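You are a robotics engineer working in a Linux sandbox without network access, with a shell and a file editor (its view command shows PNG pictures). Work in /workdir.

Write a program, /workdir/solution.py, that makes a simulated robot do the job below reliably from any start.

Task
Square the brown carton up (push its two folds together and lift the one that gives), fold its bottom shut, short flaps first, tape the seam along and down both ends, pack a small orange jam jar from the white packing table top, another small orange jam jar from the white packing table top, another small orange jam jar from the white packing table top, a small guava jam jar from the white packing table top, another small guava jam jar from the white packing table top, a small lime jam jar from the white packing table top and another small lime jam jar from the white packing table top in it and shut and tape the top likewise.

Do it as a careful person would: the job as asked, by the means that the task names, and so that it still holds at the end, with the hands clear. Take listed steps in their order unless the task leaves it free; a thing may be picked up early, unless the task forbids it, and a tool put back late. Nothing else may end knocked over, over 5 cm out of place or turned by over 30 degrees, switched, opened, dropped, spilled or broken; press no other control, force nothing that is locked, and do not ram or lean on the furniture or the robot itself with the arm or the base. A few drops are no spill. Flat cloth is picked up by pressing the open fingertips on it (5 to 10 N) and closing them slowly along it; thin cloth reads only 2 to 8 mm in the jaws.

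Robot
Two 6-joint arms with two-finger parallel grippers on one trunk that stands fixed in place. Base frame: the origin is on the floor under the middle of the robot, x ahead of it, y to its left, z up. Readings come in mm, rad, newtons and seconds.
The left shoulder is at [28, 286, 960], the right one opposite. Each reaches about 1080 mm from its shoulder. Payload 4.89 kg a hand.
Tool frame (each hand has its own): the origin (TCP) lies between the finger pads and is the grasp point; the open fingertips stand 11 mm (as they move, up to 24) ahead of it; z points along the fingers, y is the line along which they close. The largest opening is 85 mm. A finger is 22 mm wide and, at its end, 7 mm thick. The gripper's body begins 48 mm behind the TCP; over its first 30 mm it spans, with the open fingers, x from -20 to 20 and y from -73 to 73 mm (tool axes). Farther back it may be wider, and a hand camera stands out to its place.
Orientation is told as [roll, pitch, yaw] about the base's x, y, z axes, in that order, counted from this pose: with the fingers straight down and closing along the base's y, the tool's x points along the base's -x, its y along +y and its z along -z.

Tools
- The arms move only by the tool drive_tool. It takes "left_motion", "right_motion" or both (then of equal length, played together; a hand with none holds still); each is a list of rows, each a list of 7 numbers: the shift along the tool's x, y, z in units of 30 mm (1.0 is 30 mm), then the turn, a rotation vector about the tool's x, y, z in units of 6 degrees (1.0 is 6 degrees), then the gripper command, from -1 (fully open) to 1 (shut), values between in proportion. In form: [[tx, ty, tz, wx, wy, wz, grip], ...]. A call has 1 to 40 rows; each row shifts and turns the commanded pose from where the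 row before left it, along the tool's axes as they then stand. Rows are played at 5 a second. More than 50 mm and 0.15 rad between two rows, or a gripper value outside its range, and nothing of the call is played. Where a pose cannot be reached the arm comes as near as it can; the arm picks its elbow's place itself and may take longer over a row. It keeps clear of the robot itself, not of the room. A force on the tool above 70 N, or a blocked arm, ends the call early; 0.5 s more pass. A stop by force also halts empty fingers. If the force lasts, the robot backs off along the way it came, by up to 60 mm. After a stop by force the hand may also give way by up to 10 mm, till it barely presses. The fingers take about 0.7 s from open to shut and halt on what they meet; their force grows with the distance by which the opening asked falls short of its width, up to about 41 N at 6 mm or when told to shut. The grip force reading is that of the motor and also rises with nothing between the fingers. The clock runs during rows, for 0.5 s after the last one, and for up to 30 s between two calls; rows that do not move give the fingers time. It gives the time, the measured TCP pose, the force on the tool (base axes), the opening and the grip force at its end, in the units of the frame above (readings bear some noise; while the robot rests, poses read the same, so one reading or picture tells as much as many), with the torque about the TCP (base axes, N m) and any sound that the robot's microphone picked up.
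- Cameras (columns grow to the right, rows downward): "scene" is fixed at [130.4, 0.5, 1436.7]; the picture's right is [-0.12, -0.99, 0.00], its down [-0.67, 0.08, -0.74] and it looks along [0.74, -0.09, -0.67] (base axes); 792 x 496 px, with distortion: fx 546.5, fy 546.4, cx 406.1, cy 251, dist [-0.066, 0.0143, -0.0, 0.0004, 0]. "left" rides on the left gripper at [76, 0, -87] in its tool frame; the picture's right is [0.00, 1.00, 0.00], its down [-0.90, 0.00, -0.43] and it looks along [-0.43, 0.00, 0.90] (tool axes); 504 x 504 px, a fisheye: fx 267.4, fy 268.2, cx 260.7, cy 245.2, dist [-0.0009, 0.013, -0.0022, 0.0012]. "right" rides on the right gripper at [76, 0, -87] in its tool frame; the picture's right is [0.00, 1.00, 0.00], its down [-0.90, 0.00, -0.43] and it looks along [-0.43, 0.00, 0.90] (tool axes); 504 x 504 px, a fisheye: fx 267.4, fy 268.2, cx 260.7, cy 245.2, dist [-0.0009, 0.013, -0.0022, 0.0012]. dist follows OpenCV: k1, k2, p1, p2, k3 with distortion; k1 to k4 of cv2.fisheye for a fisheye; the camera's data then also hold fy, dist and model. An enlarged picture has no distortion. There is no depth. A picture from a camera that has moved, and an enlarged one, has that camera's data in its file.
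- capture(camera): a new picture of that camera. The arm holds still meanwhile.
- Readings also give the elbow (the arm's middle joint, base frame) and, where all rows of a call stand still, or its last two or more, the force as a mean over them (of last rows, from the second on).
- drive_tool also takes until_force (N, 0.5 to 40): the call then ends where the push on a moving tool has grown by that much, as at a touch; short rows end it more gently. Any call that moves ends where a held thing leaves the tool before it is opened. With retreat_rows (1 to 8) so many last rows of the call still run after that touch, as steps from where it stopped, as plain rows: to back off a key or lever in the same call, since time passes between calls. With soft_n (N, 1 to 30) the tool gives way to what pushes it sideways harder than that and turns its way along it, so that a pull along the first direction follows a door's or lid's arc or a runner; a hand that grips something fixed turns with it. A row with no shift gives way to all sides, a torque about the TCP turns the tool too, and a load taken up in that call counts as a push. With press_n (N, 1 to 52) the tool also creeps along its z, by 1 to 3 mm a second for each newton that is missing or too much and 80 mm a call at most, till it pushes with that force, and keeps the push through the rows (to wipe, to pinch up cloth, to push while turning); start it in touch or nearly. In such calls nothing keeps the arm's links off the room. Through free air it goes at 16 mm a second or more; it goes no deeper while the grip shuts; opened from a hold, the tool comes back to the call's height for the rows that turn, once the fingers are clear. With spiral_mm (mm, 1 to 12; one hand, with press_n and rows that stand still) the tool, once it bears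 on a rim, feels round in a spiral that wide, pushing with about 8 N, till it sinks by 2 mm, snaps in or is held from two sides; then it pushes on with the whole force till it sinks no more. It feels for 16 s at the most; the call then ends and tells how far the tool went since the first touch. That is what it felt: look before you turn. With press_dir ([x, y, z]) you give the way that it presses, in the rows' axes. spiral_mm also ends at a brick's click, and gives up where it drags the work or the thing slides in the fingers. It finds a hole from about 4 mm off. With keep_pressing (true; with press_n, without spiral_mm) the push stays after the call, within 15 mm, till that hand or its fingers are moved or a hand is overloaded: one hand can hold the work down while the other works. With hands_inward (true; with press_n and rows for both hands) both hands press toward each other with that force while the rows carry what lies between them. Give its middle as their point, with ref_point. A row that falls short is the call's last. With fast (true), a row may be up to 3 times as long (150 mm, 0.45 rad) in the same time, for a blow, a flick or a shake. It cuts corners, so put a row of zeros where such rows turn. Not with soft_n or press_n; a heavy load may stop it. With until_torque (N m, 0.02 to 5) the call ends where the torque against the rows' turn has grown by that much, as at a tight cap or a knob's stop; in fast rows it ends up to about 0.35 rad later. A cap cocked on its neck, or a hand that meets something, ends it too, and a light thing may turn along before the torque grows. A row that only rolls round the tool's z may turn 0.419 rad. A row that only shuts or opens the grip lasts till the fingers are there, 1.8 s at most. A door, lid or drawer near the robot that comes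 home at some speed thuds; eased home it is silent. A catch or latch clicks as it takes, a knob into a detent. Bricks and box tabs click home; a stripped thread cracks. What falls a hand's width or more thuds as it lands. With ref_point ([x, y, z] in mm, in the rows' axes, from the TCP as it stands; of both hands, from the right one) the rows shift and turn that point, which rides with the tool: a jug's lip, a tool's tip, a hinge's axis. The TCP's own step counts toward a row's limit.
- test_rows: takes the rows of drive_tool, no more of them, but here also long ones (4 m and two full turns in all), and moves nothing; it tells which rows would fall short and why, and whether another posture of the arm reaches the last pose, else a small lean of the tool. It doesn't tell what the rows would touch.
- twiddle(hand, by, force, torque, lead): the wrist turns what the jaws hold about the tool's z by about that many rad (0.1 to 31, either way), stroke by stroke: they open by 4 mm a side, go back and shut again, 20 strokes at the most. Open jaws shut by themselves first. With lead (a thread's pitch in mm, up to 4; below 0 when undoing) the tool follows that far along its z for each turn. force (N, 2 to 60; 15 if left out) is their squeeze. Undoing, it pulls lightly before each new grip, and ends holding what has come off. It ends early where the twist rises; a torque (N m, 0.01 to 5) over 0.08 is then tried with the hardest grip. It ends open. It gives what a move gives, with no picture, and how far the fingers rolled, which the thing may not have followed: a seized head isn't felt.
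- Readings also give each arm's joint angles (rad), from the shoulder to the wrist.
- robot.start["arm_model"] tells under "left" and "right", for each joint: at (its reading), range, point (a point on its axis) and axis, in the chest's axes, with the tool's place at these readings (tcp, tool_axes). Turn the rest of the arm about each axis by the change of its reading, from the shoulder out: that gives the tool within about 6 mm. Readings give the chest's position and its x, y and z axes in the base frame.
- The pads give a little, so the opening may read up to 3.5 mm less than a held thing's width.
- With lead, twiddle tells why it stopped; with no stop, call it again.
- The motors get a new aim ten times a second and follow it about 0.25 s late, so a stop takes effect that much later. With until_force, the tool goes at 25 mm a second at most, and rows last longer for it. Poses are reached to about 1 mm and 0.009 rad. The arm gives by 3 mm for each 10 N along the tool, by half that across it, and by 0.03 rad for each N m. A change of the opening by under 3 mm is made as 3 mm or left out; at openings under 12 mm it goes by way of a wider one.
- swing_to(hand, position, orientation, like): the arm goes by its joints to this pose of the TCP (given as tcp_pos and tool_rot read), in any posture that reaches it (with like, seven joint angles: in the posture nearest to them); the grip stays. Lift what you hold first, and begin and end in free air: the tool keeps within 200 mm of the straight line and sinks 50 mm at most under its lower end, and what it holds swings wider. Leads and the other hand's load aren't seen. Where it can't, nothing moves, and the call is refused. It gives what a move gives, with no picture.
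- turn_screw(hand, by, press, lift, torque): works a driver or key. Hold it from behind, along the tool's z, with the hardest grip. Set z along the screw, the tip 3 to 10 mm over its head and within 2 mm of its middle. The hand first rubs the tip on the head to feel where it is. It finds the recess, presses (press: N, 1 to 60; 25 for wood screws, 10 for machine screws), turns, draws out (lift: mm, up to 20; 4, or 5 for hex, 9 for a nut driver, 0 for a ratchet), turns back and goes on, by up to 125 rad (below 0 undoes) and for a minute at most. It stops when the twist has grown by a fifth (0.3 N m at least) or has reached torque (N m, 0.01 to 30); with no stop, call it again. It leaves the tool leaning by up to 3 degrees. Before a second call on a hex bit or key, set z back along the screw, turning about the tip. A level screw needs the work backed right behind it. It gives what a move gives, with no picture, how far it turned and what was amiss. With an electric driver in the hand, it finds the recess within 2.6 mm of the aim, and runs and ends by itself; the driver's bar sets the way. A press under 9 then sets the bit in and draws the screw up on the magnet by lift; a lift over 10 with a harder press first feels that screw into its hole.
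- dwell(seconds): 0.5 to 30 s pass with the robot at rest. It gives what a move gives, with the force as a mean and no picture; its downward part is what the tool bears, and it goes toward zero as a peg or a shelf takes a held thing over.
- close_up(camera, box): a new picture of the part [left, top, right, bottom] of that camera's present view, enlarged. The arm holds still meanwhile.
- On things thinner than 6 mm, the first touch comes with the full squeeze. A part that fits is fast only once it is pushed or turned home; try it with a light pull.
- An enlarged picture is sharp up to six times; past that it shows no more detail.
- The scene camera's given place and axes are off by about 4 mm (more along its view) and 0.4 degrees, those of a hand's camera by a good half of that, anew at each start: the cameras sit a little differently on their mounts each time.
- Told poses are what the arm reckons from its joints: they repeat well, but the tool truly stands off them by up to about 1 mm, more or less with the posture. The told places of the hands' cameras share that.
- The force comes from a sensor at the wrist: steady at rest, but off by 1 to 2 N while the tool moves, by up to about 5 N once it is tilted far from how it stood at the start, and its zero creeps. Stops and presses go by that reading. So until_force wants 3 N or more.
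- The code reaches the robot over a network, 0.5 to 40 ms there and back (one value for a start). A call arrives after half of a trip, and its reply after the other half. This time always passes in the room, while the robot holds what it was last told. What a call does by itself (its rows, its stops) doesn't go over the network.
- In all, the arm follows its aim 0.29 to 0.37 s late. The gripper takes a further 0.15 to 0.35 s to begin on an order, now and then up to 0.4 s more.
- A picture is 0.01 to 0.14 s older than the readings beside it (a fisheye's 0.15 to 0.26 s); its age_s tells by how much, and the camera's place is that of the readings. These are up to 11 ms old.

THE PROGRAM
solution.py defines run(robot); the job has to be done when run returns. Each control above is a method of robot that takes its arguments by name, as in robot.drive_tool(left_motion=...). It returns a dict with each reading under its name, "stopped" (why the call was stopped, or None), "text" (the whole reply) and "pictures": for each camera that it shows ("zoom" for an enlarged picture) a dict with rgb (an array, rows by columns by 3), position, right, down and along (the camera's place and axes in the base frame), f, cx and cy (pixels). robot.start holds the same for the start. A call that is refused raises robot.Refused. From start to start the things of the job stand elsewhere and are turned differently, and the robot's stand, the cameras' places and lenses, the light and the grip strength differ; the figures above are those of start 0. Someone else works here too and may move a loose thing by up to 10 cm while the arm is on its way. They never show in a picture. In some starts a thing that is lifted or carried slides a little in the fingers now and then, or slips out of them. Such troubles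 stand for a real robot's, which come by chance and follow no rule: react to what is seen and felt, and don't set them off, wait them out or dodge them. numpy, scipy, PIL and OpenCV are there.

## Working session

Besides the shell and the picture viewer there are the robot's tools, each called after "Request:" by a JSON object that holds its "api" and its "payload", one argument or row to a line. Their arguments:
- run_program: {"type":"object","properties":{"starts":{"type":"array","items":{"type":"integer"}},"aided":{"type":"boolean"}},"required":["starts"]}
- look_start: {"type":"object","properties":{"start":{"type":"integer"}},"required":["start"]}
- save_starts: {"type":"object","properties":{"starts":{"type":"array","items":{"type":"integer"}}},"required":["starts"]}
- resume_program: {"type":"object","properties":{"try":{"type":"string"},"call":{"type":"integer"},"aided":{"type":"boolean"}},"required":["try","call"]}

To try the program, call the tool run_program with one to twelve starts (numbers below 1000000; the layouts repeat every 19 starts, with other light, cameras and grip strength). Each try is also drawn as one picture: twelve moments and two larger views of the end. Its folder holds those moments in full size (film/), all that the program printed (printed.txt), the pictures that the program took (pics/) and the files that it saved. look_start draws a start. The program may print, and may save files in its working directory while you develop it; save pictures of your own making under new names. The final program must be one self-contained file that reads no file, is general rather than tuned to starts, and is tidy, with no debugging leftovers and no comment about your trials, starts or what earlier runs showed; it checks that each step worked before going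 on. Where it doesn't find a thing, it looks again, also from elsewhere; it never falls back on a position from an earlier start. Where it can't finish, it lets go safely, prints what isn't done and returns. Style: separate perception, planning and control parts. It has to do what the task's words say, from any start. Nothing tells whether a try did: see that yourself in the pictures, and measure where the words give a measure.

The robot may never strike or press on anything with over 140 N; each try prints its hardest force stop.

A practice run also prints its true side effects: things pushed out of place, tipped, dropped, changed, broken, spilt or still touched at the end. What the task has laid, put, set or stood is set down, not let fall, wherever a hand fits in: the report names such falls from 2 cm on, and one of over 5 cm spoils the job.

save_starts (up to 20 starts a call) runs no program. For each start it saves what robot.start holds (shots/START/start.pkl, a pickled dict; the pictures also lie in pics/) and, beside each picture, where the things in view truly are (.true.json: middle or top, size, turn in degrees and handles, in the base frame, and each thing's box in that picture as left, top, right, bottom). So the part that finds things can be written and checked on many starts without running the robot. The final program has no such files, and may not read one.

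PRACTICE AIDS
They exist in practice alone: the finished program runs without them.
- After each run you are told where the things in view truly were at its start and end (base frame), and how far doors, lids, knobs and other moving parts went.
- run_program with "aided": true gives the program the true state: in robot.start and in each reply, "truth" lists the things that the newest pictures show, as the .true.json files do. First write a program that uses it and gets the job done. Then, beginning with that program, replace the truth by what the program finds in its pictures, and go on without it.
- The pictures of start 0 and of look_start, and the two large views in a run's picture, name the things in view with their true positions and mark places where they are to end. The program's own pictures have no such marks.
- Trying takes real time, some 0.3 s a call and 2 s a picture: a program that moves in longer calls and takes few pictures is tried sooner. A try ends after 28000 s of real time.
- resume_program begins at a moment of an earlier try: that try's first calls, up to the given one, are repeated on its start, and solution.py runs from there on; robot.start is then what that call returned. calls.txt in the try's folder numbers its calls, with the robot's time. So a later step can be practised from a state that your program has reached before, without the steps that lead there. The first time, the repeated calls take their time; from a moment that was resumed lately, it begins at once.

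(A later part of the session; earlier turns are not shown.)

```bash
cd /workdir && cat src/p4_plans.py
```

```text
# ----------------------------------------------------------------------------
# Planning: the motions of each step, each in several variants
# ----------------------------------------------------------------------------

def raised(poses, height):
    return {h: shift(z=height) @ M for h, M in poses.items()}


def together(waypoints):
    return {h: [w[h] for w in waypoints] for h in waypoints[0]}


def slide_plans(flat, goal):
    """Both hands press on the flat carton and slide it; flat lies under its lower long wall."""
    for y, right, spins in itertools.product((0, -30, 35, 75), (170, 120), ((0, 0), (0, 180), (180, 180))):
        def at(frame, z):
            return {h: frame @ pose((x, y, z + top + tip_length(60)), DOWN @ rz(spin))
                    for h, x, top, spin in zip(HANDS, (-55, right), (9, 12), spins)}

        plan = Plan(dict.fromkeys(HANDS, 60), ('table', 'carton')).add('start', at(flat, 90))
        plan.add('lower', at(flat, 8)).add('press', at(flat, -3), speed=25, rest=1)
        plan.add('slide', at(goal, -3), speed=60, spin=15)
        yield plan.add('leave', at(goal, 70))


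SQUARE_SHIFT, OVERBEND, STANDING_CORNER = 115.0, 141.0, 89.0
FOLD_FINGERS = np.array([(x, y, 45) for x in (-LONG / 2 - 27, LONG / 2 + WIDE + 27) for y in (-32, -16, 0, 16, 32)])


def fold_tips(flat, corner, slope, push, spins):
    """Fingertip edges on both folds, with the carton's corner at this angle and its lower wall at this slope."""
    along, normal = vec(cos(corner - slope), 0, sin(corner - slope)), vec(-sin(corner - slope), 0, cos(corner - slope))
    foot = vec(LONG / 2 + np.interp(corner, [25, 80], [0, SQUARE_SHIFT]), 0, CARD + np.interp(slope, [0, 10], [0, 3]))
    lean = np.interp(corner, [35, 95], [0, 30])
    left = foot + LONG * vec(-cos(slope), 0, sin(slope)) + CARD * normal + lean / 3 * along
    left[2] = max(left[2] - np.interp(corner, [35, 60], [5.5, 0]), 1.5 + 2 * FINGER * sin(lean))
    right = foot + WIDE * along - CARD * normal
    right[2] = max(1.5, right[2] - np.interp(corner, [15, 60], [6, 16]))
    right[0] += 16 * np.tan(np.radians(max(corner - slope - 90, 0))) - push
    return {'left': flat @ pose(left, ry(-lean)) @ pose((-FINGER, 0, tip_length(30)), DOWN @ rz(spins[0])),
            'right': flat @ pose(right) @ pose((FINGER, 0, tip_length(30)), DOWN @ rz(spins[1]))}


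def square_plan(flat, spins, slack=0.0):
    """Push the folds together, lift the right one, and bend on past square so that the carton stays open."""
    def at(corner, slope=0):
        push = np.interp(corner, [2, 8, 16, 30, 50], [slack + 25, slack + 22, slack + 8, slack, 0])
        return fold_tips(flat, corner, slope, push, spins)

    def moved(poses, left, right):
        return {h: pose(flat[:3, :3] @ d) @ poses[h] for h, d in zip(HANDS, (left, right))}

    on = fold_tips(flat, 2, 0, 0, spins)
    beside = moved(on, (-5, 0, 0), (5, 0, 0))
    slopes = np.linspace(0, OVERBEND - 95, 8)
    plan = Plan(dict.fromkeys(HANDS, 30), ('table', 'carton'), spins=spins).add('start', raised(beside, 80))
    plan.add('lower', raised(beside, 60)).add('lower', raised(beside, 3), speed=25, guard=8)
    plan.add('beside', beside, speed=25).add('beside', {'left': on['left']}, speed=25)
    plan.add('touch', {'right': fold_tips(flat, 2, 0, 18, spins)['right']}, speed=12, until_force=6)
    plan.add('push', {'right': at(2)['right']}, speed=25)
    plan.add('lift', together([at(c) for c in (5, 8, 12, 16)]), speed=60, rest=2)
    plan.add('open', together([at(c) for c in range(20, 96, 5)]), speed=60, rest=1)
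    plan.add('bend', together([at(95 + s, s) for s in slopes[1:]]), speed=60, rest=8)
    plan.add('back', together([at(95 + s, s) for s in slopes[-2::-1]]), speed=60)
    clear = moved(at(95), (-20, 0, 10), (40, 0, 0))
    plan.add('leave', clear, speed=40)
    return plan.add('leave', moved(clear, (-25, 0, 60), (0, 0, 50)))


def square_plans(flat):
    return (square_plan(flat, (0, s)) for s in (0, 180))


def lying_middle(flat, corner=85.0):
    """The middle of the squared carton: x along its long walls, y toward its top flaps."""
    return flat @ shift(WIDE / 2 * cos(corner), 0, CARD + WIDE / 2 * sin(corner))


def stand_way(lying, place):
    """The poses that the carton's middle passes as it is stood on its top flaps."""
    way = [blend(lying, place @ pose((0, 0, FLAP_END), rx(-90)), s) for s in np.linspace(0, 1, 10)]
    for M in way:
        M[2, 3] = np.abs(M[2, :3]) @ (OUTSIDE[0], FLAP_END, OUTSIDE[1]) + 10
    return way


def stand_plans(lying, place, corner=85.0):
    """The left hand pinches the left bottom flap and stands the carton on its top flaps."""
    way = stand_way(lying, place)
    way = [M @ pose((-FLAPS['near'][1], 0, 0), ry(90 - c)) for M, c in zip(way, np.linspace(corner, STANDING_CORNER, len(way)))]
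    for pitch, side in itertools.product((55, 40, 28), (-1, 1)):
        grip = aim_tool((0, -92, -15), (0, sin(pitch), -cos(pitch)), (0, -side, 0))
        first, last = shift(z=lying[2, 3] - way[0][2, 3]) @ way[0] @ grip, shift(z=-10) @ way[-1] @ grip
        plan = Plan({'left': 50}, ('carton',)).add('start', {'left': first @ shift(z=-90)}).add('reach', {'left': first}, speed=80)
        plan.add('turn', {'left': [M @ grip for M in way]}, speed=100, spin=35)
        plan.add('set', {'left': last}, speed=20, until_force=6)
        yield plan.add('leave', {'left': last @ shift(z=-80)})


def flap_tip(frame, angle, radius, lean, clear=0.0, side=0.0, gap=0.0, spin=0, pad=False):
    """Tool pose that holds a flap at this angle from outside; frame is its hinge and the hand leans outward.

    The push comes from the edge of the fingertips or, with pad, from the pad of the outer finger."""
    half = 3.5 if pad else FINGER
    along, normal = vec(sin(angle), 0, cos(angle)), vec(-cos(angle), 0, sin(angle))
    across, finger = vec(cos(lean), 0, sin(lean)), vec(-sin(lean), 0, cos(lean))
    if angle + lean >= 0:
        tip = radius * along + (CARD / 2 + clear + half * abs(normal @ across)) * normal
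    else:
        tip = 72 * along - (72 - radius) * finger - (CARD / 2 + clear + half) * across
    tip = tip + (0, side, 0) + (gap / 2 + half) * pad * across
    return frame @ pose(tip, ry(-lean)) @ pose((0, 0, tip_length(gap)), DOWN @ rz(spin))


def sweep(opened, last):
    """The angles that a flap passes from where it stands."""
    first = -opened - 12 if opened else 0
    return np.linspace(first, last, int((last - first) / 10) + 2)


def short_flap_plans(top, opened):
    """Both hands fold the short flaps; the right one, wide open, then holds them both down."""
    for right_lean, (turned, left_lean), (mine, other, side), spin in itertools.product(
            (25, 5), ((0, 15), (180, 15), (0, 0), (180, 0)), (('near', 'far', -20), ('far', 'near', 20)), (-90, 90)):
        def right(angle, lean=None, clear=0):
            lean = np.interp(angle, [10, 60], [right_lean, 25]) if lean is None else lean
            radius = np.interp(angle, [50, 90], [55, 60.5])
            return flap_tip(hinge(top, mine), angle, radius, lean, clear, side, 85, spin, pad=True)

        def left(angle, clear=0):
            radius, lean = np.interp(angle, [40, 90], [53, 47]), np.interp(angle, [0, 90], [left_lean, 40])
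            return flap_tip(hinge(top, other), angle, radius, lean, clear, spin=turned)

        angles = sweep(opened, 100)
        clear = 8 if opened else 22
        outside = {'left': left(angles[0], clear), 'right': right(angles[0], clear=clear)}
        plan = Plan({'left': 0, 'right': 85}, ('carton',))
        plan.add('start', {h: M @ shift(z=-65) for h, M in outside.items()}).add('lower', outside, speed=100)
        plan.add('fold', {'left': [left(a) for a in angles], 'right': [right(a) for a in angles]}, speed=50, rest=1)
        plan.add('bridge', {'right': [right(97, a) for a in (15, 7, 0)] + [shift(z=-8) @ right(97, 0)]}, speed=50, rest=1)
        plan.add('leave', {'left': [left(70), left(70) @ shift(z=-70)]}, speed=120)
        yield plan.add('release', {'right': shift(z=90) @ right(97, 0)}, speed=120)


def long_flap_plan(hand, top, opened, radii, leans, **tool):
    angles = sweep(opened, 90)

    def at(angle, clear=0):
        radius = np.interp(angle, [-20, 0, 30, 90], [55 if opened else radii[0], *radii])
        return flap_tip(hinge(top, hand), angle, radius, np.interp(angle, [0, 90], leans), clear, **tool)

    outside = at(angles[0], 8 if opened else 22)
    plan = Plan({hand: tool.get('gap', 0)}, ('carton',), spin=tool['spin']).add('start', {hand: outside @ shift(z=-65)})
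    plan.add('lower', {hand: outside}, speed=100)
    return plan.add('fold', {hand: [at(a) for a in angles]}, speed=40, rest=1), at(90)


def left_flap_plans(top, opened):
    """The left hand folds the left long flap, from its middle, and stays on it until it is relieved."""
    for leans, spin in itertools.product(((20, 45), (5, 35)), (0, 180)):
        plan, shut = long_flap_plan('left', top, opened, (67, 59, 42), leans, spin=spin)
        plan.add('press', {'left': shift(z=-8) @ shut}, speed=30, rest=1)
        yield plan.add('leave', {'left': [shift(z=10) @ shut, shift(z=20) @ shut @ shift(z=-70)]}, speed=100)


def two_tips(top, first, second, lean, spin):
    """Tool pose with the fingertips' lower corners at two points, leaning to the right of their line."""
    first, second = vec(*first), vec(*second)
    along = unit(second - first)
    aside = unit(np.cross(along, UP))
    up = np.cross(aside, along)
    z, x = -(cos(lean) * up + sin(lean) * aside), cos(lean) * aside - sin(lean) * up
    gap = np.linalg.norm(second - first) - 7
    return top @ aim_tool((first + second) / 2 - FINGER * x - tip_length(gap) * z, z, x) @ turn(rz(spin))


def right_flap_plans(top, opened):
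    """The right hand folds the right long flap and holds both long flaps, with a fingertip on each.

    Once the tape has joined them, it goes aside to the right flap's edge, out of the gun's way."""
    surface = LID - HINGE
    for leans, aside in (((15, 45), 50), ((5, 25), 40), ((-8, 10), 33)):
        def across(first, second, y=14, away=0, x=42):
            return {'right': two_tips(top, (x, y - away, surface + first), (x + 50, -14 - away, surface + second), 45, 0)}

        def edge(z, away=0):
            return {'right': two_tips(top, (-28, -56 - away, surface + z), (28, -56 - away, surface + z), aside, 0)}

        plan, shut = long_flap_plan('right', top, opened, (67, 62, 57), leans, side=-50, gap=50, spin=0)
        plan.add('hold', together([across(7, 0, -12, x=25), across(7, 0), across(-5, -5)]), speed=40, spin=20, rest=2)
        plan.add('aside', across(6, 6), speed=40).add('aside', together([across(10, 10, away=65), edge(12, 8)]), speed=100)
        plan.add('aside', together([edge(4), edge(-5)]), speed=30, rest=1)
        yield plan.add('leave', {'right': [edge(12)['right'], edge(20)['right'] @ shift(z=-70)]}, speed=80)


def seam_point(s):
    """The roller's middle and the carton's normal, s mm along the seam from the near wall's upper edge."""
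    edge, rim = vec(-LONG / 2 - CARD, -CARD / 2), vec(-LONG / 2, LID - HINGE)
    marks = np.cumsum([ROLLER_RADIUS * np.radians(25), np.linalg.norm(rim - edge), ROLLER_RADIUS * np.radians(65)])
    angle = np.interp(s, [0, *marks], [0, 25, 25, 90])
    normal = vec(-cos(angle), sin(angle))
    point = edge + (rim - edge) * np.interp(s, marks[:2], [0, 1]) + (max(s - marks[2], 0), min(s, 0))
    return point + ROLLER_RADIUS * normal, normal


SEAM_TOP = 27.1                       # where the flat part of the seam begins


def roller_give(tilt, normal):
    """How far the roller yields for each newton that pushes it along normal; most of it is a turn of the wrist."""
    soft, normal = vec(cos(tilt + 10), sin(tilt + 10)), vec(*normal)
    return 0.3 * normal + 1.6 * soft * (soft @ normal)


def gun_pose(top, grip, centre, tilt, normal=(0, 0), push=0.0):
    """Tool pose that pushes the roller at centre (x, z) against normal; the gun's nose leads by tilt."""
    x, z = vec(*centre) - push * roller_give(tilt, normal)
    R = ry(-tilt) @ np.c_[[0, 0, -1], [-1, 0, 0], [0, 1, 0]]
    return top @ pose(vec(x, 0, z) - R @ GUN_ROLLER, R) @ grip


ROLLER_PUSHES = {'on': (0, (-1, 0), 4.0), 'top': (-33, (0, 1), 7.0), 'round': (-48, (1, 0), 4.5)}   # tilt, normal, newtons
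CUT_TILTS = (-44, -40, -36, -32)


def tape_plan(top, grip):
    """The left hand rolls the tape up the near wall, along the seam and down the far wall, and cuts it."""
    first, flat, last = (push for _, _, push in ROLLER_PUSHES.values())

    def along(s, push=None):
        centre, normal = seam_point(s)
        push = np.interp(s, [10, 28], [first, flat]) if push is None else push
        return gun_pose(top, grip, centre, np.interp(s, [-25, 10, 40, 150, 240], [0, -25, -35, -35, -42]), normal, push)

    def wall(z, push=last, tilt=-48):
        return gun_pose(top, grip, (LONG / 2 + CARD + ROLLER_RADIUS, z), tilt, (1, 0), push)

    plan = Plan({'left': 22}, ('carton',), {'left': carried(grip, GUN_PARTS)})
    plan.add('start', {'left': pose(top[:3, :3] @ (-35, 0, 25)) @ along(-38, -6)})
    plan.add('near', {'left': along(-38, -6)}, rest=2).add('on', {'left': along(-38)}, speed=20, rest=2)
    plan.add('up', {'left': [along(s) for s in (-28, -20, -14, -8, *np.arange(-4, 29, 2.5))]}, speed=35, spin=15)
    plan.add('top', {'left': along(34)}, speed=20, spin=15, rest=2).add('join', {'left': along(48)}, speed=20, rest=1)
    plan.add('along', {'left': [along(s) for s in np.linspace(60, SEAM_TOP + LONG, 8)]}, speed=40, spin=15, rest=1)
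    plan.add('over', {'left': [gun_pose(top, grip, c, -42) for c in ((123, 24), (132, 12))] + [wall(-8, -5, -44)]}, speed=40)
    plan.add('round', {'left': wall(-8)}, speed=20, rest=2).add('down', {'left': wall(-52)}, speed=22, rest=1)
    for tilt in CUT_TILTS:
        plan.add(f'cut {tilt}', {'left': wall(-52, tilt=tilt)}, speed=40, spin=15, rest=1)
    away = pose(top[:3, :3] @ (22, 0, 0)) @ wall(-52, tilt=-38)
    return plan.add('leave', {'left': away}, speed=30).add('leave', {'left': shift(z=90) @ away}, speed=100)


def drooped(grip, angle):
    """The grip on the gun after its nose has sunk in the jaws."""
    return pose(grip[:3, 3], ry(-angle) @ grip[:3, :3])


def gun_plan(gun, grip):
    """Straight down onto the gun's handle, and up with it; the same way puts it back."""
    at = gun @ grip
    plan = Plan({'left': 55}, ('gun',)).add('start', {'left': at @ shift(z=-90)})
    return plan.add('reach', {'left': at}, speed=100).add('lift', {'left': shift(z=110) @ at}, speed=100)


class Carry:
    """One lift of the carton whose bottom is shut; start and goal lie on the table under its middle.

    It is tipped from one pitch to another: 0 is bottom up, a quarter turn either way is on end, a half turn is upright."""

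    def __init__(self, start, goal, pitches):
        self.start, self.goal, self.pitches = start, goal, pitches

    def middle(self, s, clear=0.0):
        """The frame of the carton's middle, not tipped, and its pitch, at this share of the way."""
        pitch = np.interp(s, [0, 1], self.pitches)
        return blend(self.start, self.goal, s) @ shift(z=clear - (BOX_OUTLINE @ ry(pitch)[2]).min()), pitch

    def swept(self):
        middles = [self.middle(s, 12) for s in np.linspace(0.1, 1, 7)]
        return np.vstack([apply(M @ turn(ry(pitch)), BOX_OUTLINE) for M, pitch in middles])

    def plans(self, hand):
        """One hand's part: the carton is held by its long walls, between the fingertips of both hands."""
        normal = vec(0, 1 if hand == 'left' else -1, 0)
        first, last, way = self.middle(0), self.middle(1), [self.middle(s, 12) for s in np.linspace(0, 1, 10)]
        for (lean, spin), offset in itertools.product(((50, 0), (35, 180), (65, 0), (50, 180), (65, 180), (80, 0)),
                                                      (0, -15, 15, -30, 30, -45, 45)):
            z, x = -(sin(lean) * normal + cos(lean) * UP), sin(lean) * UP - cos(lean) * normal
            tool = aim_tool(OUTSIDE[1] * normal - FINGER * x - tip_length(50) * z, z, x) @ turn(rz(spin))

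            def at(middle, push, clear=0):
                frame, pitch = middle
                return {hand: frame @ pose(clear * UP - push * normal, ry(offset + pitch - np.mean(self.pitches))) @ tool}

            plan = Plan({hand: 50}, ('carton',)).add('start', at(first, -45, 50))
            plan.add('reach', at(first, -14), speed=120).add('squeeze', at(first, 2), speed=20, rest=2)
            plan.add('carry', together([at(middle, 2) for middle in way]), speed=80, spin=25)
            plan.add('set', at(last, 2), speed=20, rest=1).add('leave', at(last, -20), speed=40)
            yield plan.add('leave', at(last, -45, 50))


SPREAD, SPREAD_REST = 100.0, 52.0     # how far the top flaps are bent outward, and about where they then stay
SPREAD_PAIRS = (('near', 'far'), ('left', 'right'))


def spread_plans(top, pair):
    """Both hands bend two facing flaps outward, so that the hand has room inside the carton."""
    for flaps, leans, spins in itertools.product((pair, pair[::-1]), ((20, 20), (5, 25), (25, 5)),
                                                 itertools.product((0, 180), repeat=2)):
        def at(angle, clear=0):
            tips = {}
            for h, flap, lean, spin in zip(HANDS, flaps, leans, spins):
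                along, normal = vec(-sin(angle), 0, cos(angle)), vec(cos(angle), 0, sin(angle))
                corner = 42 * along + (CARD / 2 + clear) * normal
                tips[h] = hinge(top, flap) @ pose(corner, ry(-lean)) @ pose((FINGER, 0, tip_length(0)), DOWN @ rz(spin))
            return tips

        plan = Plan(dict.fromkeys(HANDS, 0), ('carton',)).add('start', raised(at(0, 22), 55)).add('lower', at(0, 22), speed=80)
        plan.add('bend', together([at(a) for a in np.linspace(0, SPREAD, 10)]), speed=50, rest=8)
        yield plan.add('leave', together([at(70), at(45), raised(at(35), 55)]), speed=80)


JAR_GRIP = JAR_HEIGHT + 4             # height of the grasp point over a jar's foot


def pick_plan(hand, place, grip):
    at = shift(*place[:2]) @ grip
    plan = Plan({hand: 64}, ('jar',), grip=grip).add('start', {hand: at @ shift(z=-70)})
    plan.add('reach', {hand: at @ shift(z=-32)}, speed=100).add('reach', {hand: at}, speed=25, until_force=10)
    return plan.add('lift', {hand: shift(z=75) @ at}, speed=100)


def pick_plans(hand, place, leans, first=0):
    """Take a standing jar by its lid and shoulder; the hand leans about its closing line, which is turned from first."""
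    for lean, angle in itertools.product(leans, sorted(range(-180, 180, 15), key=abs)):
        depth = np.interp(abs(lean), [0, 40], [0, 16])
        yield pick_plan(hand, place, pose((0, 0, JAR_GRIP - depth), rz(first + angle) @ ry(lean) @ DOWN))


def jar_parts(grip):
    return carried(grip, [((0, 0, 21), (0, 0, 31), 24)])


def put_plans(hand, foot, grip, angles, height, touch):
    """Lower a held jar from this height until its foot is at foot; angles are turns about its own axis."""
    for angle in angles:
        at = foot @ turn(rz(angle)) @ grip
        plan = Plan({hand: 49}, touch, {hand: jar_parts(grip)}, at=at).add('start', {hand: shift(z=height) @ at})
        plan.add('lower', {hand: shift(z=min(height, 90)) @ at}, speed=100)
        plan.add('set', {hand: shift(z=-5) @ at}, speed=25, until_force=4)
        yield plan.add('leave', {hand: [at @ shift(z=-30), shift(z=height - 30) @ at @ shift(z=-30)]}, speed=100)


def pack_plans(hand, top, slot):
    """Lower an upright jar into its place in the open carton."""
    x, y, angle = slot
    floor = -2 * HINGE + CARD / 2 - CARD * (abs(x) < LONG / 2 - 70)
    grip = pose((0, 0, JAR_GRIP), DOWN)
    inward = -np.sign(y if angle == 0 else x) or 1
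    first = -90 * inward if angle == 0 else 90 + 90 * inward
    return put_plans(hand, top @ shift(x, y, floor), grip, (first, first + 180), 165, ('carton', 'table'))


def look_plans(hand, target, source, now, distance):
    """Poses from which the hand's camera sees target, about from the direction of source; the nearest to now first."""
    toward = np.degrees(np.arctan2(source[1] - target[1], source[0] - target[0])) + (-15 if hand == 'left' else 15)
    found = []
    for rise, aside, roll, farther in itertools.product((60, 72, 50, 85), (0, 25, -25, 50, -50), range(0, 360, 45), (0, 70)):
        back = rz(toward + aside) @ vec(cos(rise), 0, sin(rise))
        tool = aim_tool(target + (distance + farther) * back, -back, UP) @ pose(R=rz(roll)) @ shift(*-CAMERA_AT)
        turned = np.degrees(np.linalg.norm(rotvec(now[:3, :3].T @ tool[:3, :3])))
        found.append((abs(rise - 60) + abs(aside) / 2 + farther / 4 + turned / 5, tool))
    return [Plan({hand: 85}).add('start', {hand: tool}) for _, tool in sorted(found, key=lambda f: f[0])]


def feel_plans(hand):
    """Touch the table lightly with the fingertips, wherever it is free."""
    for v, u, spin in itertools.product((50, 120, 200, 280), range(60, 701, 40), range(0, 360, 45)):
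        tip = pose((u, v, tip_length(30)), rz(spin) @ DOWN)
        plan = Plan({hand: 30}, ('table',)).add('start', {hand: shift(z=90) @ tip})
        plan.add('lower', {hand: shift(z=25) @ tip}, speed=100)
        plan.add('touch', {hand: shift(z=-25) @ tip}, speed=15, until_force=4)
        yield plan.add('leave', {hand: shift(z=90) @ tip}, speed=100)
```

```bash
cd /workdir && cat src/p5a_views.py src/p5c_scene.py
```

```text
# ----------------------------------------------------------------------------
# Perception: pictures, and fitting a model's edges to them
# ----------------------------------------------------------------------------

HIDDEN, WHITE, BROWN, ORANGE, RED, GREEN, PLAIN = range(7)


def tints(rgb):
    """Red over green and green over blue, as logarithms: they hardly change with the brightness."""
    return -np.diff(np.log(rgb + 4.0), axis=-1)


def white_tint(picture):
    """The tint that white things have in this camera."""
    rgb = cv2.blur(picture['rgb'], (3, 3))[::3, ::3].reshape(-1, 3)
    rgb = rgb[rgb.max(1) < 250]
    bright = tints(rgb[rgb.min(1) > np.percentile(rgb.min(1), 70)])
    white = np.median(bright[np.argsort(np.linalg.norm(bright, axis=1))[:len(bright) // 20]], 0)
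    for _ in range(4):
        white = np.median(bright[np.linalg.norm(bright - white, axis=1) < 0.07], 0)
    return white


class View:
    """One picture and its camera; points are given in the work frame."""

    def __init__(self, camera, picture, frame, white):
        axes = np.c_[picture['right'], picture['down'], picture['along']]
        self.camera, self.pose = camera, inv(frame) @ pose(picture['position'], axes)
        self.focal, self.centre = vec(picture['f'], picture.get('fy', picture['f'])), vec(picture['cx'], picture['cy'])
        self.fisheye, self.dist = picture.get('model') == 'fisheye', picture.get('dist', np.zeros(5))
        self.rgb = cv2.GaussianBlur(picture['rgb'].astype(np.float32), (0, 0), 0.7)
        self.white, tint = white, tints(self.rgb) - white
        depth, hue = np.linalg.norm(tint, axis=-1), np.degrees(np.arctan2(tint[..., 1], tint[..., 0]))
        self.kinds = np.select([self.rgb.max(-1) < 35,
                                (depth < 0.12) & (self.rgb.min(-1) > 65),
                                (depth > 0.3) & (hue > 110) & (hue < 175),
                                (depth > 0.35) & (hue > -20) & (hue < 19),
                                (tint[..., 0] > 0.33) & (hue > 19) & (hue < 75),
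                                (depth > 0.14) & (hue > 25) & (hue < 80)], [PLAIN, WHITE, GREEN, RED, ORANGE, BROWN], PLAIN)
        if self.fisheye:
            rows, columns = np.indices(self.kinds.shape)
            self.kinds[np.hypot(columns - self.centre[0], rows - self.centre[1]) > 1.08 * self.focal[0]] = HIDDEN

    @property
    def place(self):
        return self.pose[:3, 3]

    def changed(self, frame=np.eye(4), mount=np.eye(4)):
        """This picture with points given in another frame, or with a camera that sits off its told place by mount."""
        view = copy.copy(self)
        view.pose = inv(frame) @ self.pose @ mount
        return view

    def project(self, points):
        p, k = apply(inv(self.pose), points), self.dist
        radius = np.hypot(p[..., 0], p[..., 1]) + 1e-9
        angle = np.arctan2(radius, p[..., 2])
        if self.fisheye:
            bent = angle * np.polyval([k[3], k[2], k[1], k[0], 1], angle ** 2)
        else:
            bent = np.tan(np.minimum(angle, 1.0))
            bent = bent * np.polyval([k[4], k[1], k[0], 1], bent ** 2)
        return self.centre + self.focal * p[..., :2] * (bent / radius)[..., None]

    def close_to(self, points):
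        """Whether these points are near enough to show small things well."""
        return np.linalg.norm(points - self.place, axis=-1) < 2.2 * self.focal[0]

    def rays(self, pixels):
        flat = (np.asarray(pixels, float) - self.centre) / self.focal
        bent = np.linalg.norm(flat, axis=-1, keepdims=True) + 1e-9
        angles = np.linspace(0, 1.5 if self.fisheye else 1.0, 600)
        table = self.project(apply(self.pose, np.c_[np.sin(angles), 0 * angles, np.cos(angles)]))
        angle = np.interp(bent, (table[:, 0] - self.centre[0]) / self.focal[0], angles)
        return np.concatenate([flat / bent * np.sin(angle), np.cos(angle)], -1) @ self.pose[:3, :3].T

    def kind(self, pixels):
        """The kind of colour at these pixels."""
        column, row = np.moveaxis(np.rint(pixels).astype(int), -1, 0)
        inside = (column >= 0) & (row >= 0) & (column < self.kinds.shape[1]) & (row < self.kinds.shape[0])
        return np.where(inside, self.kinds[row * inside, column * inside], HIDDEN)

    def colours(self, pixels):
        flat = np.float32(pixels).reshape(len(pixels), -1, 2)
        return cv2.remap(self.rgb, flat, None, cv2.INTER_LINEAR).reshape(*pixels.shape[:-1], 3)

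    def tints_at(self, pixels):
        """The tints at those of the pixels that are in view."""
        return tints(self.colours(pixels))[self.kind(pixels) != HIDDEN] - self.white

    def without(self, capsules=(), boxes=(), level=0.0):
        """This picture less the parts in which these capsules and boxes hide the plane at this level."""
        rays = self.rays(np.stack(np.indices(self.kinds.shape)[::-1], -1)[2::4, 2::4])
        ends = self.place + rays * (level - self.place[2]) / np.minimum(rays[..., 2:], -0.05)
        met = covered(boxes, self.place, ends, 1.0)
        for (a, b), radius in capsules:
            met |= segment_gap(self.place, ends, a, b) < radius
        view = copy.copy(self)
        view.kinds = np.where(cv2.resize(np.uint8(met), self.kinds.shape[::-1], interpolation=cv2.INTER_NEAREST), HIDDEN, self.kinds)
        return view


def grid(*axes):
    return np.array(list(itertools.product(*[np.atleast_1d(a) for a in axes])), float)


def placed(x):
    return pose((x[0], x[1], 0), rz(x[2]))


def numbers(place):
    return vec(place[0, 3], place[1, 3], heading(place))


def colour_score(views, probes, places):
    """How well the colours suit a thing at each place (x, y, angle); a probe is points and a mark for each kind."""
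    c, s, total = cos(places[:, 2:]), sin(places[:, 2:]), 0
    for points, marks in probes:
        x, y, z = points.T
        moved = np.stack([places[:, :1] + c * x - s * y, places[:, 1:2] + s * x + c * y, z + 0 * c], -1)
        table = np.array([marks.get(kind, 0.0) for kind in range(PLAIN + 1)])
        kinds = np.array([view.kind(view.project(moved)) for view in views])
        total = total + (table[kinds].sum(0) / np.maximum((kinds != HIDDEN).sum(0), 1)).mean(1)
    return total


def search(score, centre, spread, count):
    """The place round centre with the highest score: a random search that closes in on its best finds."""
    chance, spread = np.random.default_rng(0), vec(*spread)
    places = centre + spread * chance.uniform(-1, 1, (count, 3))
    for scale in (0.15, 0.08, 0.04, 0.02, 0):
        off = (np.abs(places - centre) / spread).max(1)
        best = places[np.argsort(0.02 * off + (off > 1.2) - score(places))[:40]]
        places = np.vstack([best, np.repeat(best, 15, 0) + scale * spread * chance.normal(size=(600, 3))])
    return best[0]


def search_place(views, probes, centre, spread, count=2500):
    return search(functools.partial(colour_score, views, probes), centre, spread, count)


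def line(a, b, step=10.0, margin=4.0):
    """A straight edge as short pieces, each a pair of points."""
    a, b = np.asarray(a, float), np.asarray(b, float)
    length = np.linalg.norm(b - a)
    at = np.linspace(margin, length - margin, max(2, int(round(length / step))))[:, None, None] + [[-0.5], [0.5]]
    return a + at * (b - a) / length


def circle(centre, radius, count=36):
    angles = np.linspace(0, 360, count, endpoint=False)[:, None] + [-1, 1]
    return vec(*centre) + radius * np.stack([cos(angles), sin(angles), 0 * angles], -1)


def box_edges(half, step=16.0):
    """The edges of a box round the origin, but for very short ones."""
    corners = grid(*[(-h, h) for h in half])
    return np.concatenate([line(a, b, step) for a, b in itertools.combinations(corners, 2)
                           if (a != b).sum() == 1 and np.linalg.norm(a - b) > step])


def covered(boxes, eye, points, length=np.inf):
    """Whether the rays from eye through these points meet a box (a frame and half sizes) within length times that way."""
    met = np.zeros(points.shape[:-1], bool)
    for frame, half in boxes:
        start = apply(inv(frame), eye)
        way = apply(inv(frame), points) - start + 1e-9
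        low, high = (-np.array(half) - start) / way, (np.array(half) - start) / way
        met |= np.minimum(low, high).max(-1).clip(0) < np.maximum(low, high).min(-1).clip(None, length)
    return met


def on_outline(boxes, pieces, eye):
    """Which pieces of the boxes' edges lie on their common outline, seen from eye."""
    middle = pieces.mean(1)
    aside = unit(np.cross(middle - eye, pieces[:, 1] - pieces[:, 0]) + 1e-9)
    far, near, next_, beyond = covered(boxes, eye, middle + vec(-6, -0.7, 0.7, 6)[:, None, None] * aside)
    return (near & ~next_ & ~beyond) | (next_ & ~near & ~far)


def find_edges(view, pieces, reach):
    """The strongest colour step across each piece, within reach pixels: its place, normal and strength."""
    ends = view.project(pieces)
    middle, along = ends.mean(1), unit(ends[:, 1] - ends[:, 0] + 1e-9)
    normal = along[:, ::-1] * (1, -1)
    offsets = np.arange(-reach - 1, reach + 1.01, 0.5)
    across = middle[:, None] + offsets[:, None] * normal[:, None]
    colours = view.colours(across[:, :, None] + np.arange(-2, 3)[:, None] * along[:, None, None]).mean(2)
    step = (colours[:, 4:] - colours[:, :-4]) / (colours.mean(1, keepdims=True) + 12)
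    grey = step.mean(-1)
    strength = np.hypot(grey, 2 * np.linalg.norm(step - grey[..., None], axis=-1))
    peaks = np.where((strength[:, 1:-1] >= strength[:, 2:]) & (strength[:, 1:-1] >= strength[:, :-2]), strength[:, 1:-1], 0)
    best = 1 + np.argmax(np.sqrt(peaks) * np.exp(-0.5 * (offsets[3:-3] / reach) ** 2), 1)
    low, peak, high = (strength[np.arange(len(best)), best + k] for k in (-1, 0, 1))
    found = offsets[best + 2] + np.clip(0.25 * (low - high) / np.minimum(low - 2 * peak + high, -1e-6), -0.25, 0.25)
    in_view = (view.kind(across[:, ::2]) != HIDDEN).all(1)
    return middle + found[:, None] * normal, normal, np.where(in_view, peak * peaks.any(1), -1)


@dataclasses.dataclass
class Shape:
    """Edges that depend on some numbers x, which lie within about spread of start.

    pieces(x) gives the edges; shown(x, eye) tells which of their pieces show from there."""

    start: np.ndarray
    spread: np.ndarray
    pieces: object
    shown: object = lambda x, eye: True


def nudge(x):
    """A small motion, from three lengths and three angles."""
    return pose(x[:3], Rotation.from_rotvec(np.radians(x[3:])).as_matrix())


def fit_edges(views, shape, reaches, moved=lambda view, x: view):
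    """Fit a shape's numbers so that its edges lie on those of the pictures; moved lets them shift the cameras too.

    Returns the numbers and, for each picture and piece, 1 if it was found, 0 if not and nan if it is not in view."""
    start, spread = np.array(shape.start, float), np.array(shape.spread, float)
    x = start.copy()
    for reach in reaches:
        pieces = shape.pieces(x)
        pixels, normal, strength = map(np.array, zip(*[find_edges(moved(view, x), pieces, reach) for view in views]))
        shown = np.array([shape.shown(x, view.place) & (s >= 0) for view, s in zip(views, strength)])
        weight = shown * np.clip((strength - 0.03) / 0.1, 0, 1)

        def misses(x):
            middles = shape.pieces(x).mean(1)
            return (([moved(view, x).project(middles) for view in views] - pixels) * normal).sum(-1)

        miss = misses(x)
        slope = np.stack([(misses(x + 0.01 * d) - miss).ravel() * 100 for d in np.diag(spread)], 1)
        for scale in (reach / 2, reach / 4, reach / 6):
            w = (weight / (1 + (miss / max(scale, 0.6)) ** 2) ** 2).ravel()
            x -= spread * np.linalg.solve(slope.T * w @ slope + np.eye(len(x)), slope.T * w @ miss.ravel() + (x - start) / spread)
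            miss = misses(x)
    return x, np.where(shown, (np.abs(miss) < 1.5) & (weight > 0.1), np.nan)


def fit_mounts(views, shapes):
    """How each camera sits off its told place, so that all pictures agree on where these shapes are."""
    cameras, cuts = sorted({view.camera for view in views}), np.cumsum([len(shape.start) for shape in shapes])

    def parts(x):
        return zip(shapes, np.split(x, cuts))

    def mount(camera, x):
        return nudge(x[cuts[-1]:].reshape(-1, 6)[cameras.index(camera)])

    whole = Shape(np.concatenate([shape.start for shape in shapes] + [np.zeros(6 * len(cameras))]),
                  np.concatenate([shape.spread for shape in shapes] + [(2, 2, 4, 0.25, 0.25, 0.25)] * len(cameras)),
                  lambda x: np.concatenate([shape.pieces(part) for shape, part in parts(x)]),
                  lambda x, eye: np.concatenate([shape.shown(part, eye) for shape, part in parts(x)]))
    x, _ = fit_edges(views, whole, (8, 5, 3, 2), lambda view, x: view.changed(mount=mount(view.camera, x)))
    return {camera: mount(camera, x) for camera in cameras}


def share(found, least=10):
    """The share of the pieces in view that were found; 0 if there are too few to tell."""
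    return float(np.nansum(found) / max(np.isfinite(found).sum(), 2 * least))


# ----------------------------------------------------------------------------
# Perception: what is known of the things on the table
# ----------------------------------------------------------------------------

def distinct(jars):
    """These jars, less each that stands where an earlier one does."""
    kept = []
    for jar in jars:
        if all(np.linalg.norm(jar[1] - place) > 1.8 * LID_RADIUS for _, place in kept):
            kept.append(jar)
    return kept


class Scene:
    """Takes pictures, keeps the things' places, and with them the room's obstacles."""

    SURE = 0.5

    def __init__(self, hands, room):
        self.hands, self.room = hands, room
        self.whites = {camera: white_tint(picture) for camera, picture in hands.robot.start['pictures'].items()}
        self.mounts = dict.fromkeys(self.whites, np.eye(4))
        self.leaflet = self.gun = self.carton = None
        self.jars = []

    def view(self, camera, picture=None):
        """A camera's picture, new unless it is given, with the arms left out."""
        picture = picture or self.hands.call('capture', camera=camera)['pictures'][camera]
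        view = View(camera, picture, self.hands.frame, self.whites[camera]).changed(mount=self.mounts[camera])
        for h, arm in self.room.arms.items():
            ends, radii = arm.capsules(arm.joints([self.hands.pose(h)])[0], self.hands.gap(h))
            parts = [8, 11, 12] if h == camera else slice(None)
            view = view.without(zip(ends[0, parts], radii[parts] + (4 if h == camera else 8)))
        return view

    def reframe(self, frame, views=()):
        """Make frame, given in the present work frame, the work frame."""
        self.hands.frame = self.hands.frame @ frame
        self.room.place_robot(self.hands.chest())
        for view in views:
            view.pose = inv(frame) @ view.pose

    def update(self, **things):
        self.__dict__.update(things)
        self.room.solids = {'table': table_solids(), 'around': surroundings(), 'leaflet': leaflet_solids(self.leaflet),
                            'carton': self.carton.solids(), 'gun': [] if self.gun is None else gun_solids(self.gun),
                            'jars': jar_solids([place for _, place in self.jars])}

    def find_table(self, views):
        """Make the table's frame the work frame; tells whether it was found."""
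        frame, sure = find_table(views)
        if sure >= self.SURE:
            self.reframe(frame, views)
        return sure >= self.SURE

    def survey(self, views, loose):
        """Find everything afresh, with the table's height known to about loose; returns what is still in doubt."""
        frame, table = fit_table(views, loose)
        self.reframe(frame, views)
        leaflet, drawn = find_leaflet(views)
        close = [view for view in views if view.fisheye]
        carton, flat = find_carton(close, Carton(pose((300, 180, 0)), None, 2), (1.5, 1, 1, 1, 1), (170, 130, 45))
        gun, red = find_gun(close, pose((150, 200, 0), rz(90)), (150, 150, 90))
        self.update(leaflet=leaflet, carton=carton, gun=gun, jars=[])
        self.see_jars(close[-4:])
        doubts = [name for name, sure in dict(table=table, leaflet=drawn, carton=flat, gun=red).items() if sure < self.SURE]
        return doubts + ['jars'] * (len(self.jars) < len(JAR_ORDER))

    def calibrate(self, views):
        """Find how the cameras sit on their mounts, from the things as they were found in these views."""
        shapes = [table_shape(0, 0.01), gun_shape(self.gun), carton_shape(self.carton, (1.5, 1, 1, 1, 1))]
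        self.mounts = fit_mounts(views, shapes + [lid_shape(place) for _, place in self.jars])
        return [view.changed(mount=self.mounts[view.camera]) for view in views]

    def see_carton(self, views, expected, loose):
        """Find the carton, which should be about as expected; tells whether it was found."""
        carton, sure = find_carton(views, expected, loose)
        self.update(carton=carton if sure >= self.SURE else expected)
        return sure >= self.SURE

    def see_gun(self, views):
        gun, sure = find_gun(views, self.gun, (130, 130, 60))
        if sure >= self.SURE:
            self.update(gun=gun)
        return sure >= self.SURE

    def carton_stayed(self, views):
        carton, sure = fit_carton(views, self.carton, (1, 2, 2, 2, 2))
        return sure >= self.SURE and apart(carton.place, self.carton.place) < 10

    def screens(self):
        """Boxes round the things that may hide a jar."""
        slope = pose(R=rx(np.degrees(np.arctan2(LEAFLET_SLOPE[2], LEAFLET_SLOPE[1]))))
        gun = [] if self.gun is None else [(self.gun @ shift(0, 0, 29), (158, 66, 30))]
        return [(self.leaflet @ slope @ shift(y=150), (210, 150, 1)), *gun,
                *[(frame, vec(*half) + 3) for frame, half in self.carton.panels()]]

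    def see_jars(self, views):
        """Note the jars that show on the table, and forget those that plainly have gone; returns the former."""
        views = [view.without(boxes=self.screens(), level=JAR_HEIGHT) for view in views]
        found = [(view, *jar) for view in views for jar in find_jars(view, (30, 15), (TABLE_SIZE[0] - 10, 450))]
        hidden = []
        for kind, place in self.jars:
            rim = circle(place + JAR_HEIGHT * UP, LID_RADIUS, 12)[:, 0]
            plain = [view for view in views if view.close_to(place) and (view.kind(view.project(rim)) != HIDDEN).all()]
            found += [(view, kind, there) for view in plain for there, sure in [fit_lid(view, place)]
                      if sure > 0.7 and lid_kind(view, there) in (kind, None) and np.linalg.norm(there - place) < 6]
            hidden += [(kind, place)] * (not plain)
        found = [jar[1:] for jar in sorted(found, key=lambda jar: np.linalg.norm(jar[0].place - jar[2]))
                 if min(solid.distance(jar[2] + 10 * UP) for solid in self.room.solids['carton']) > 5]
        self.update(jars=distinct(found + hidden))
        return distinct(found)
```

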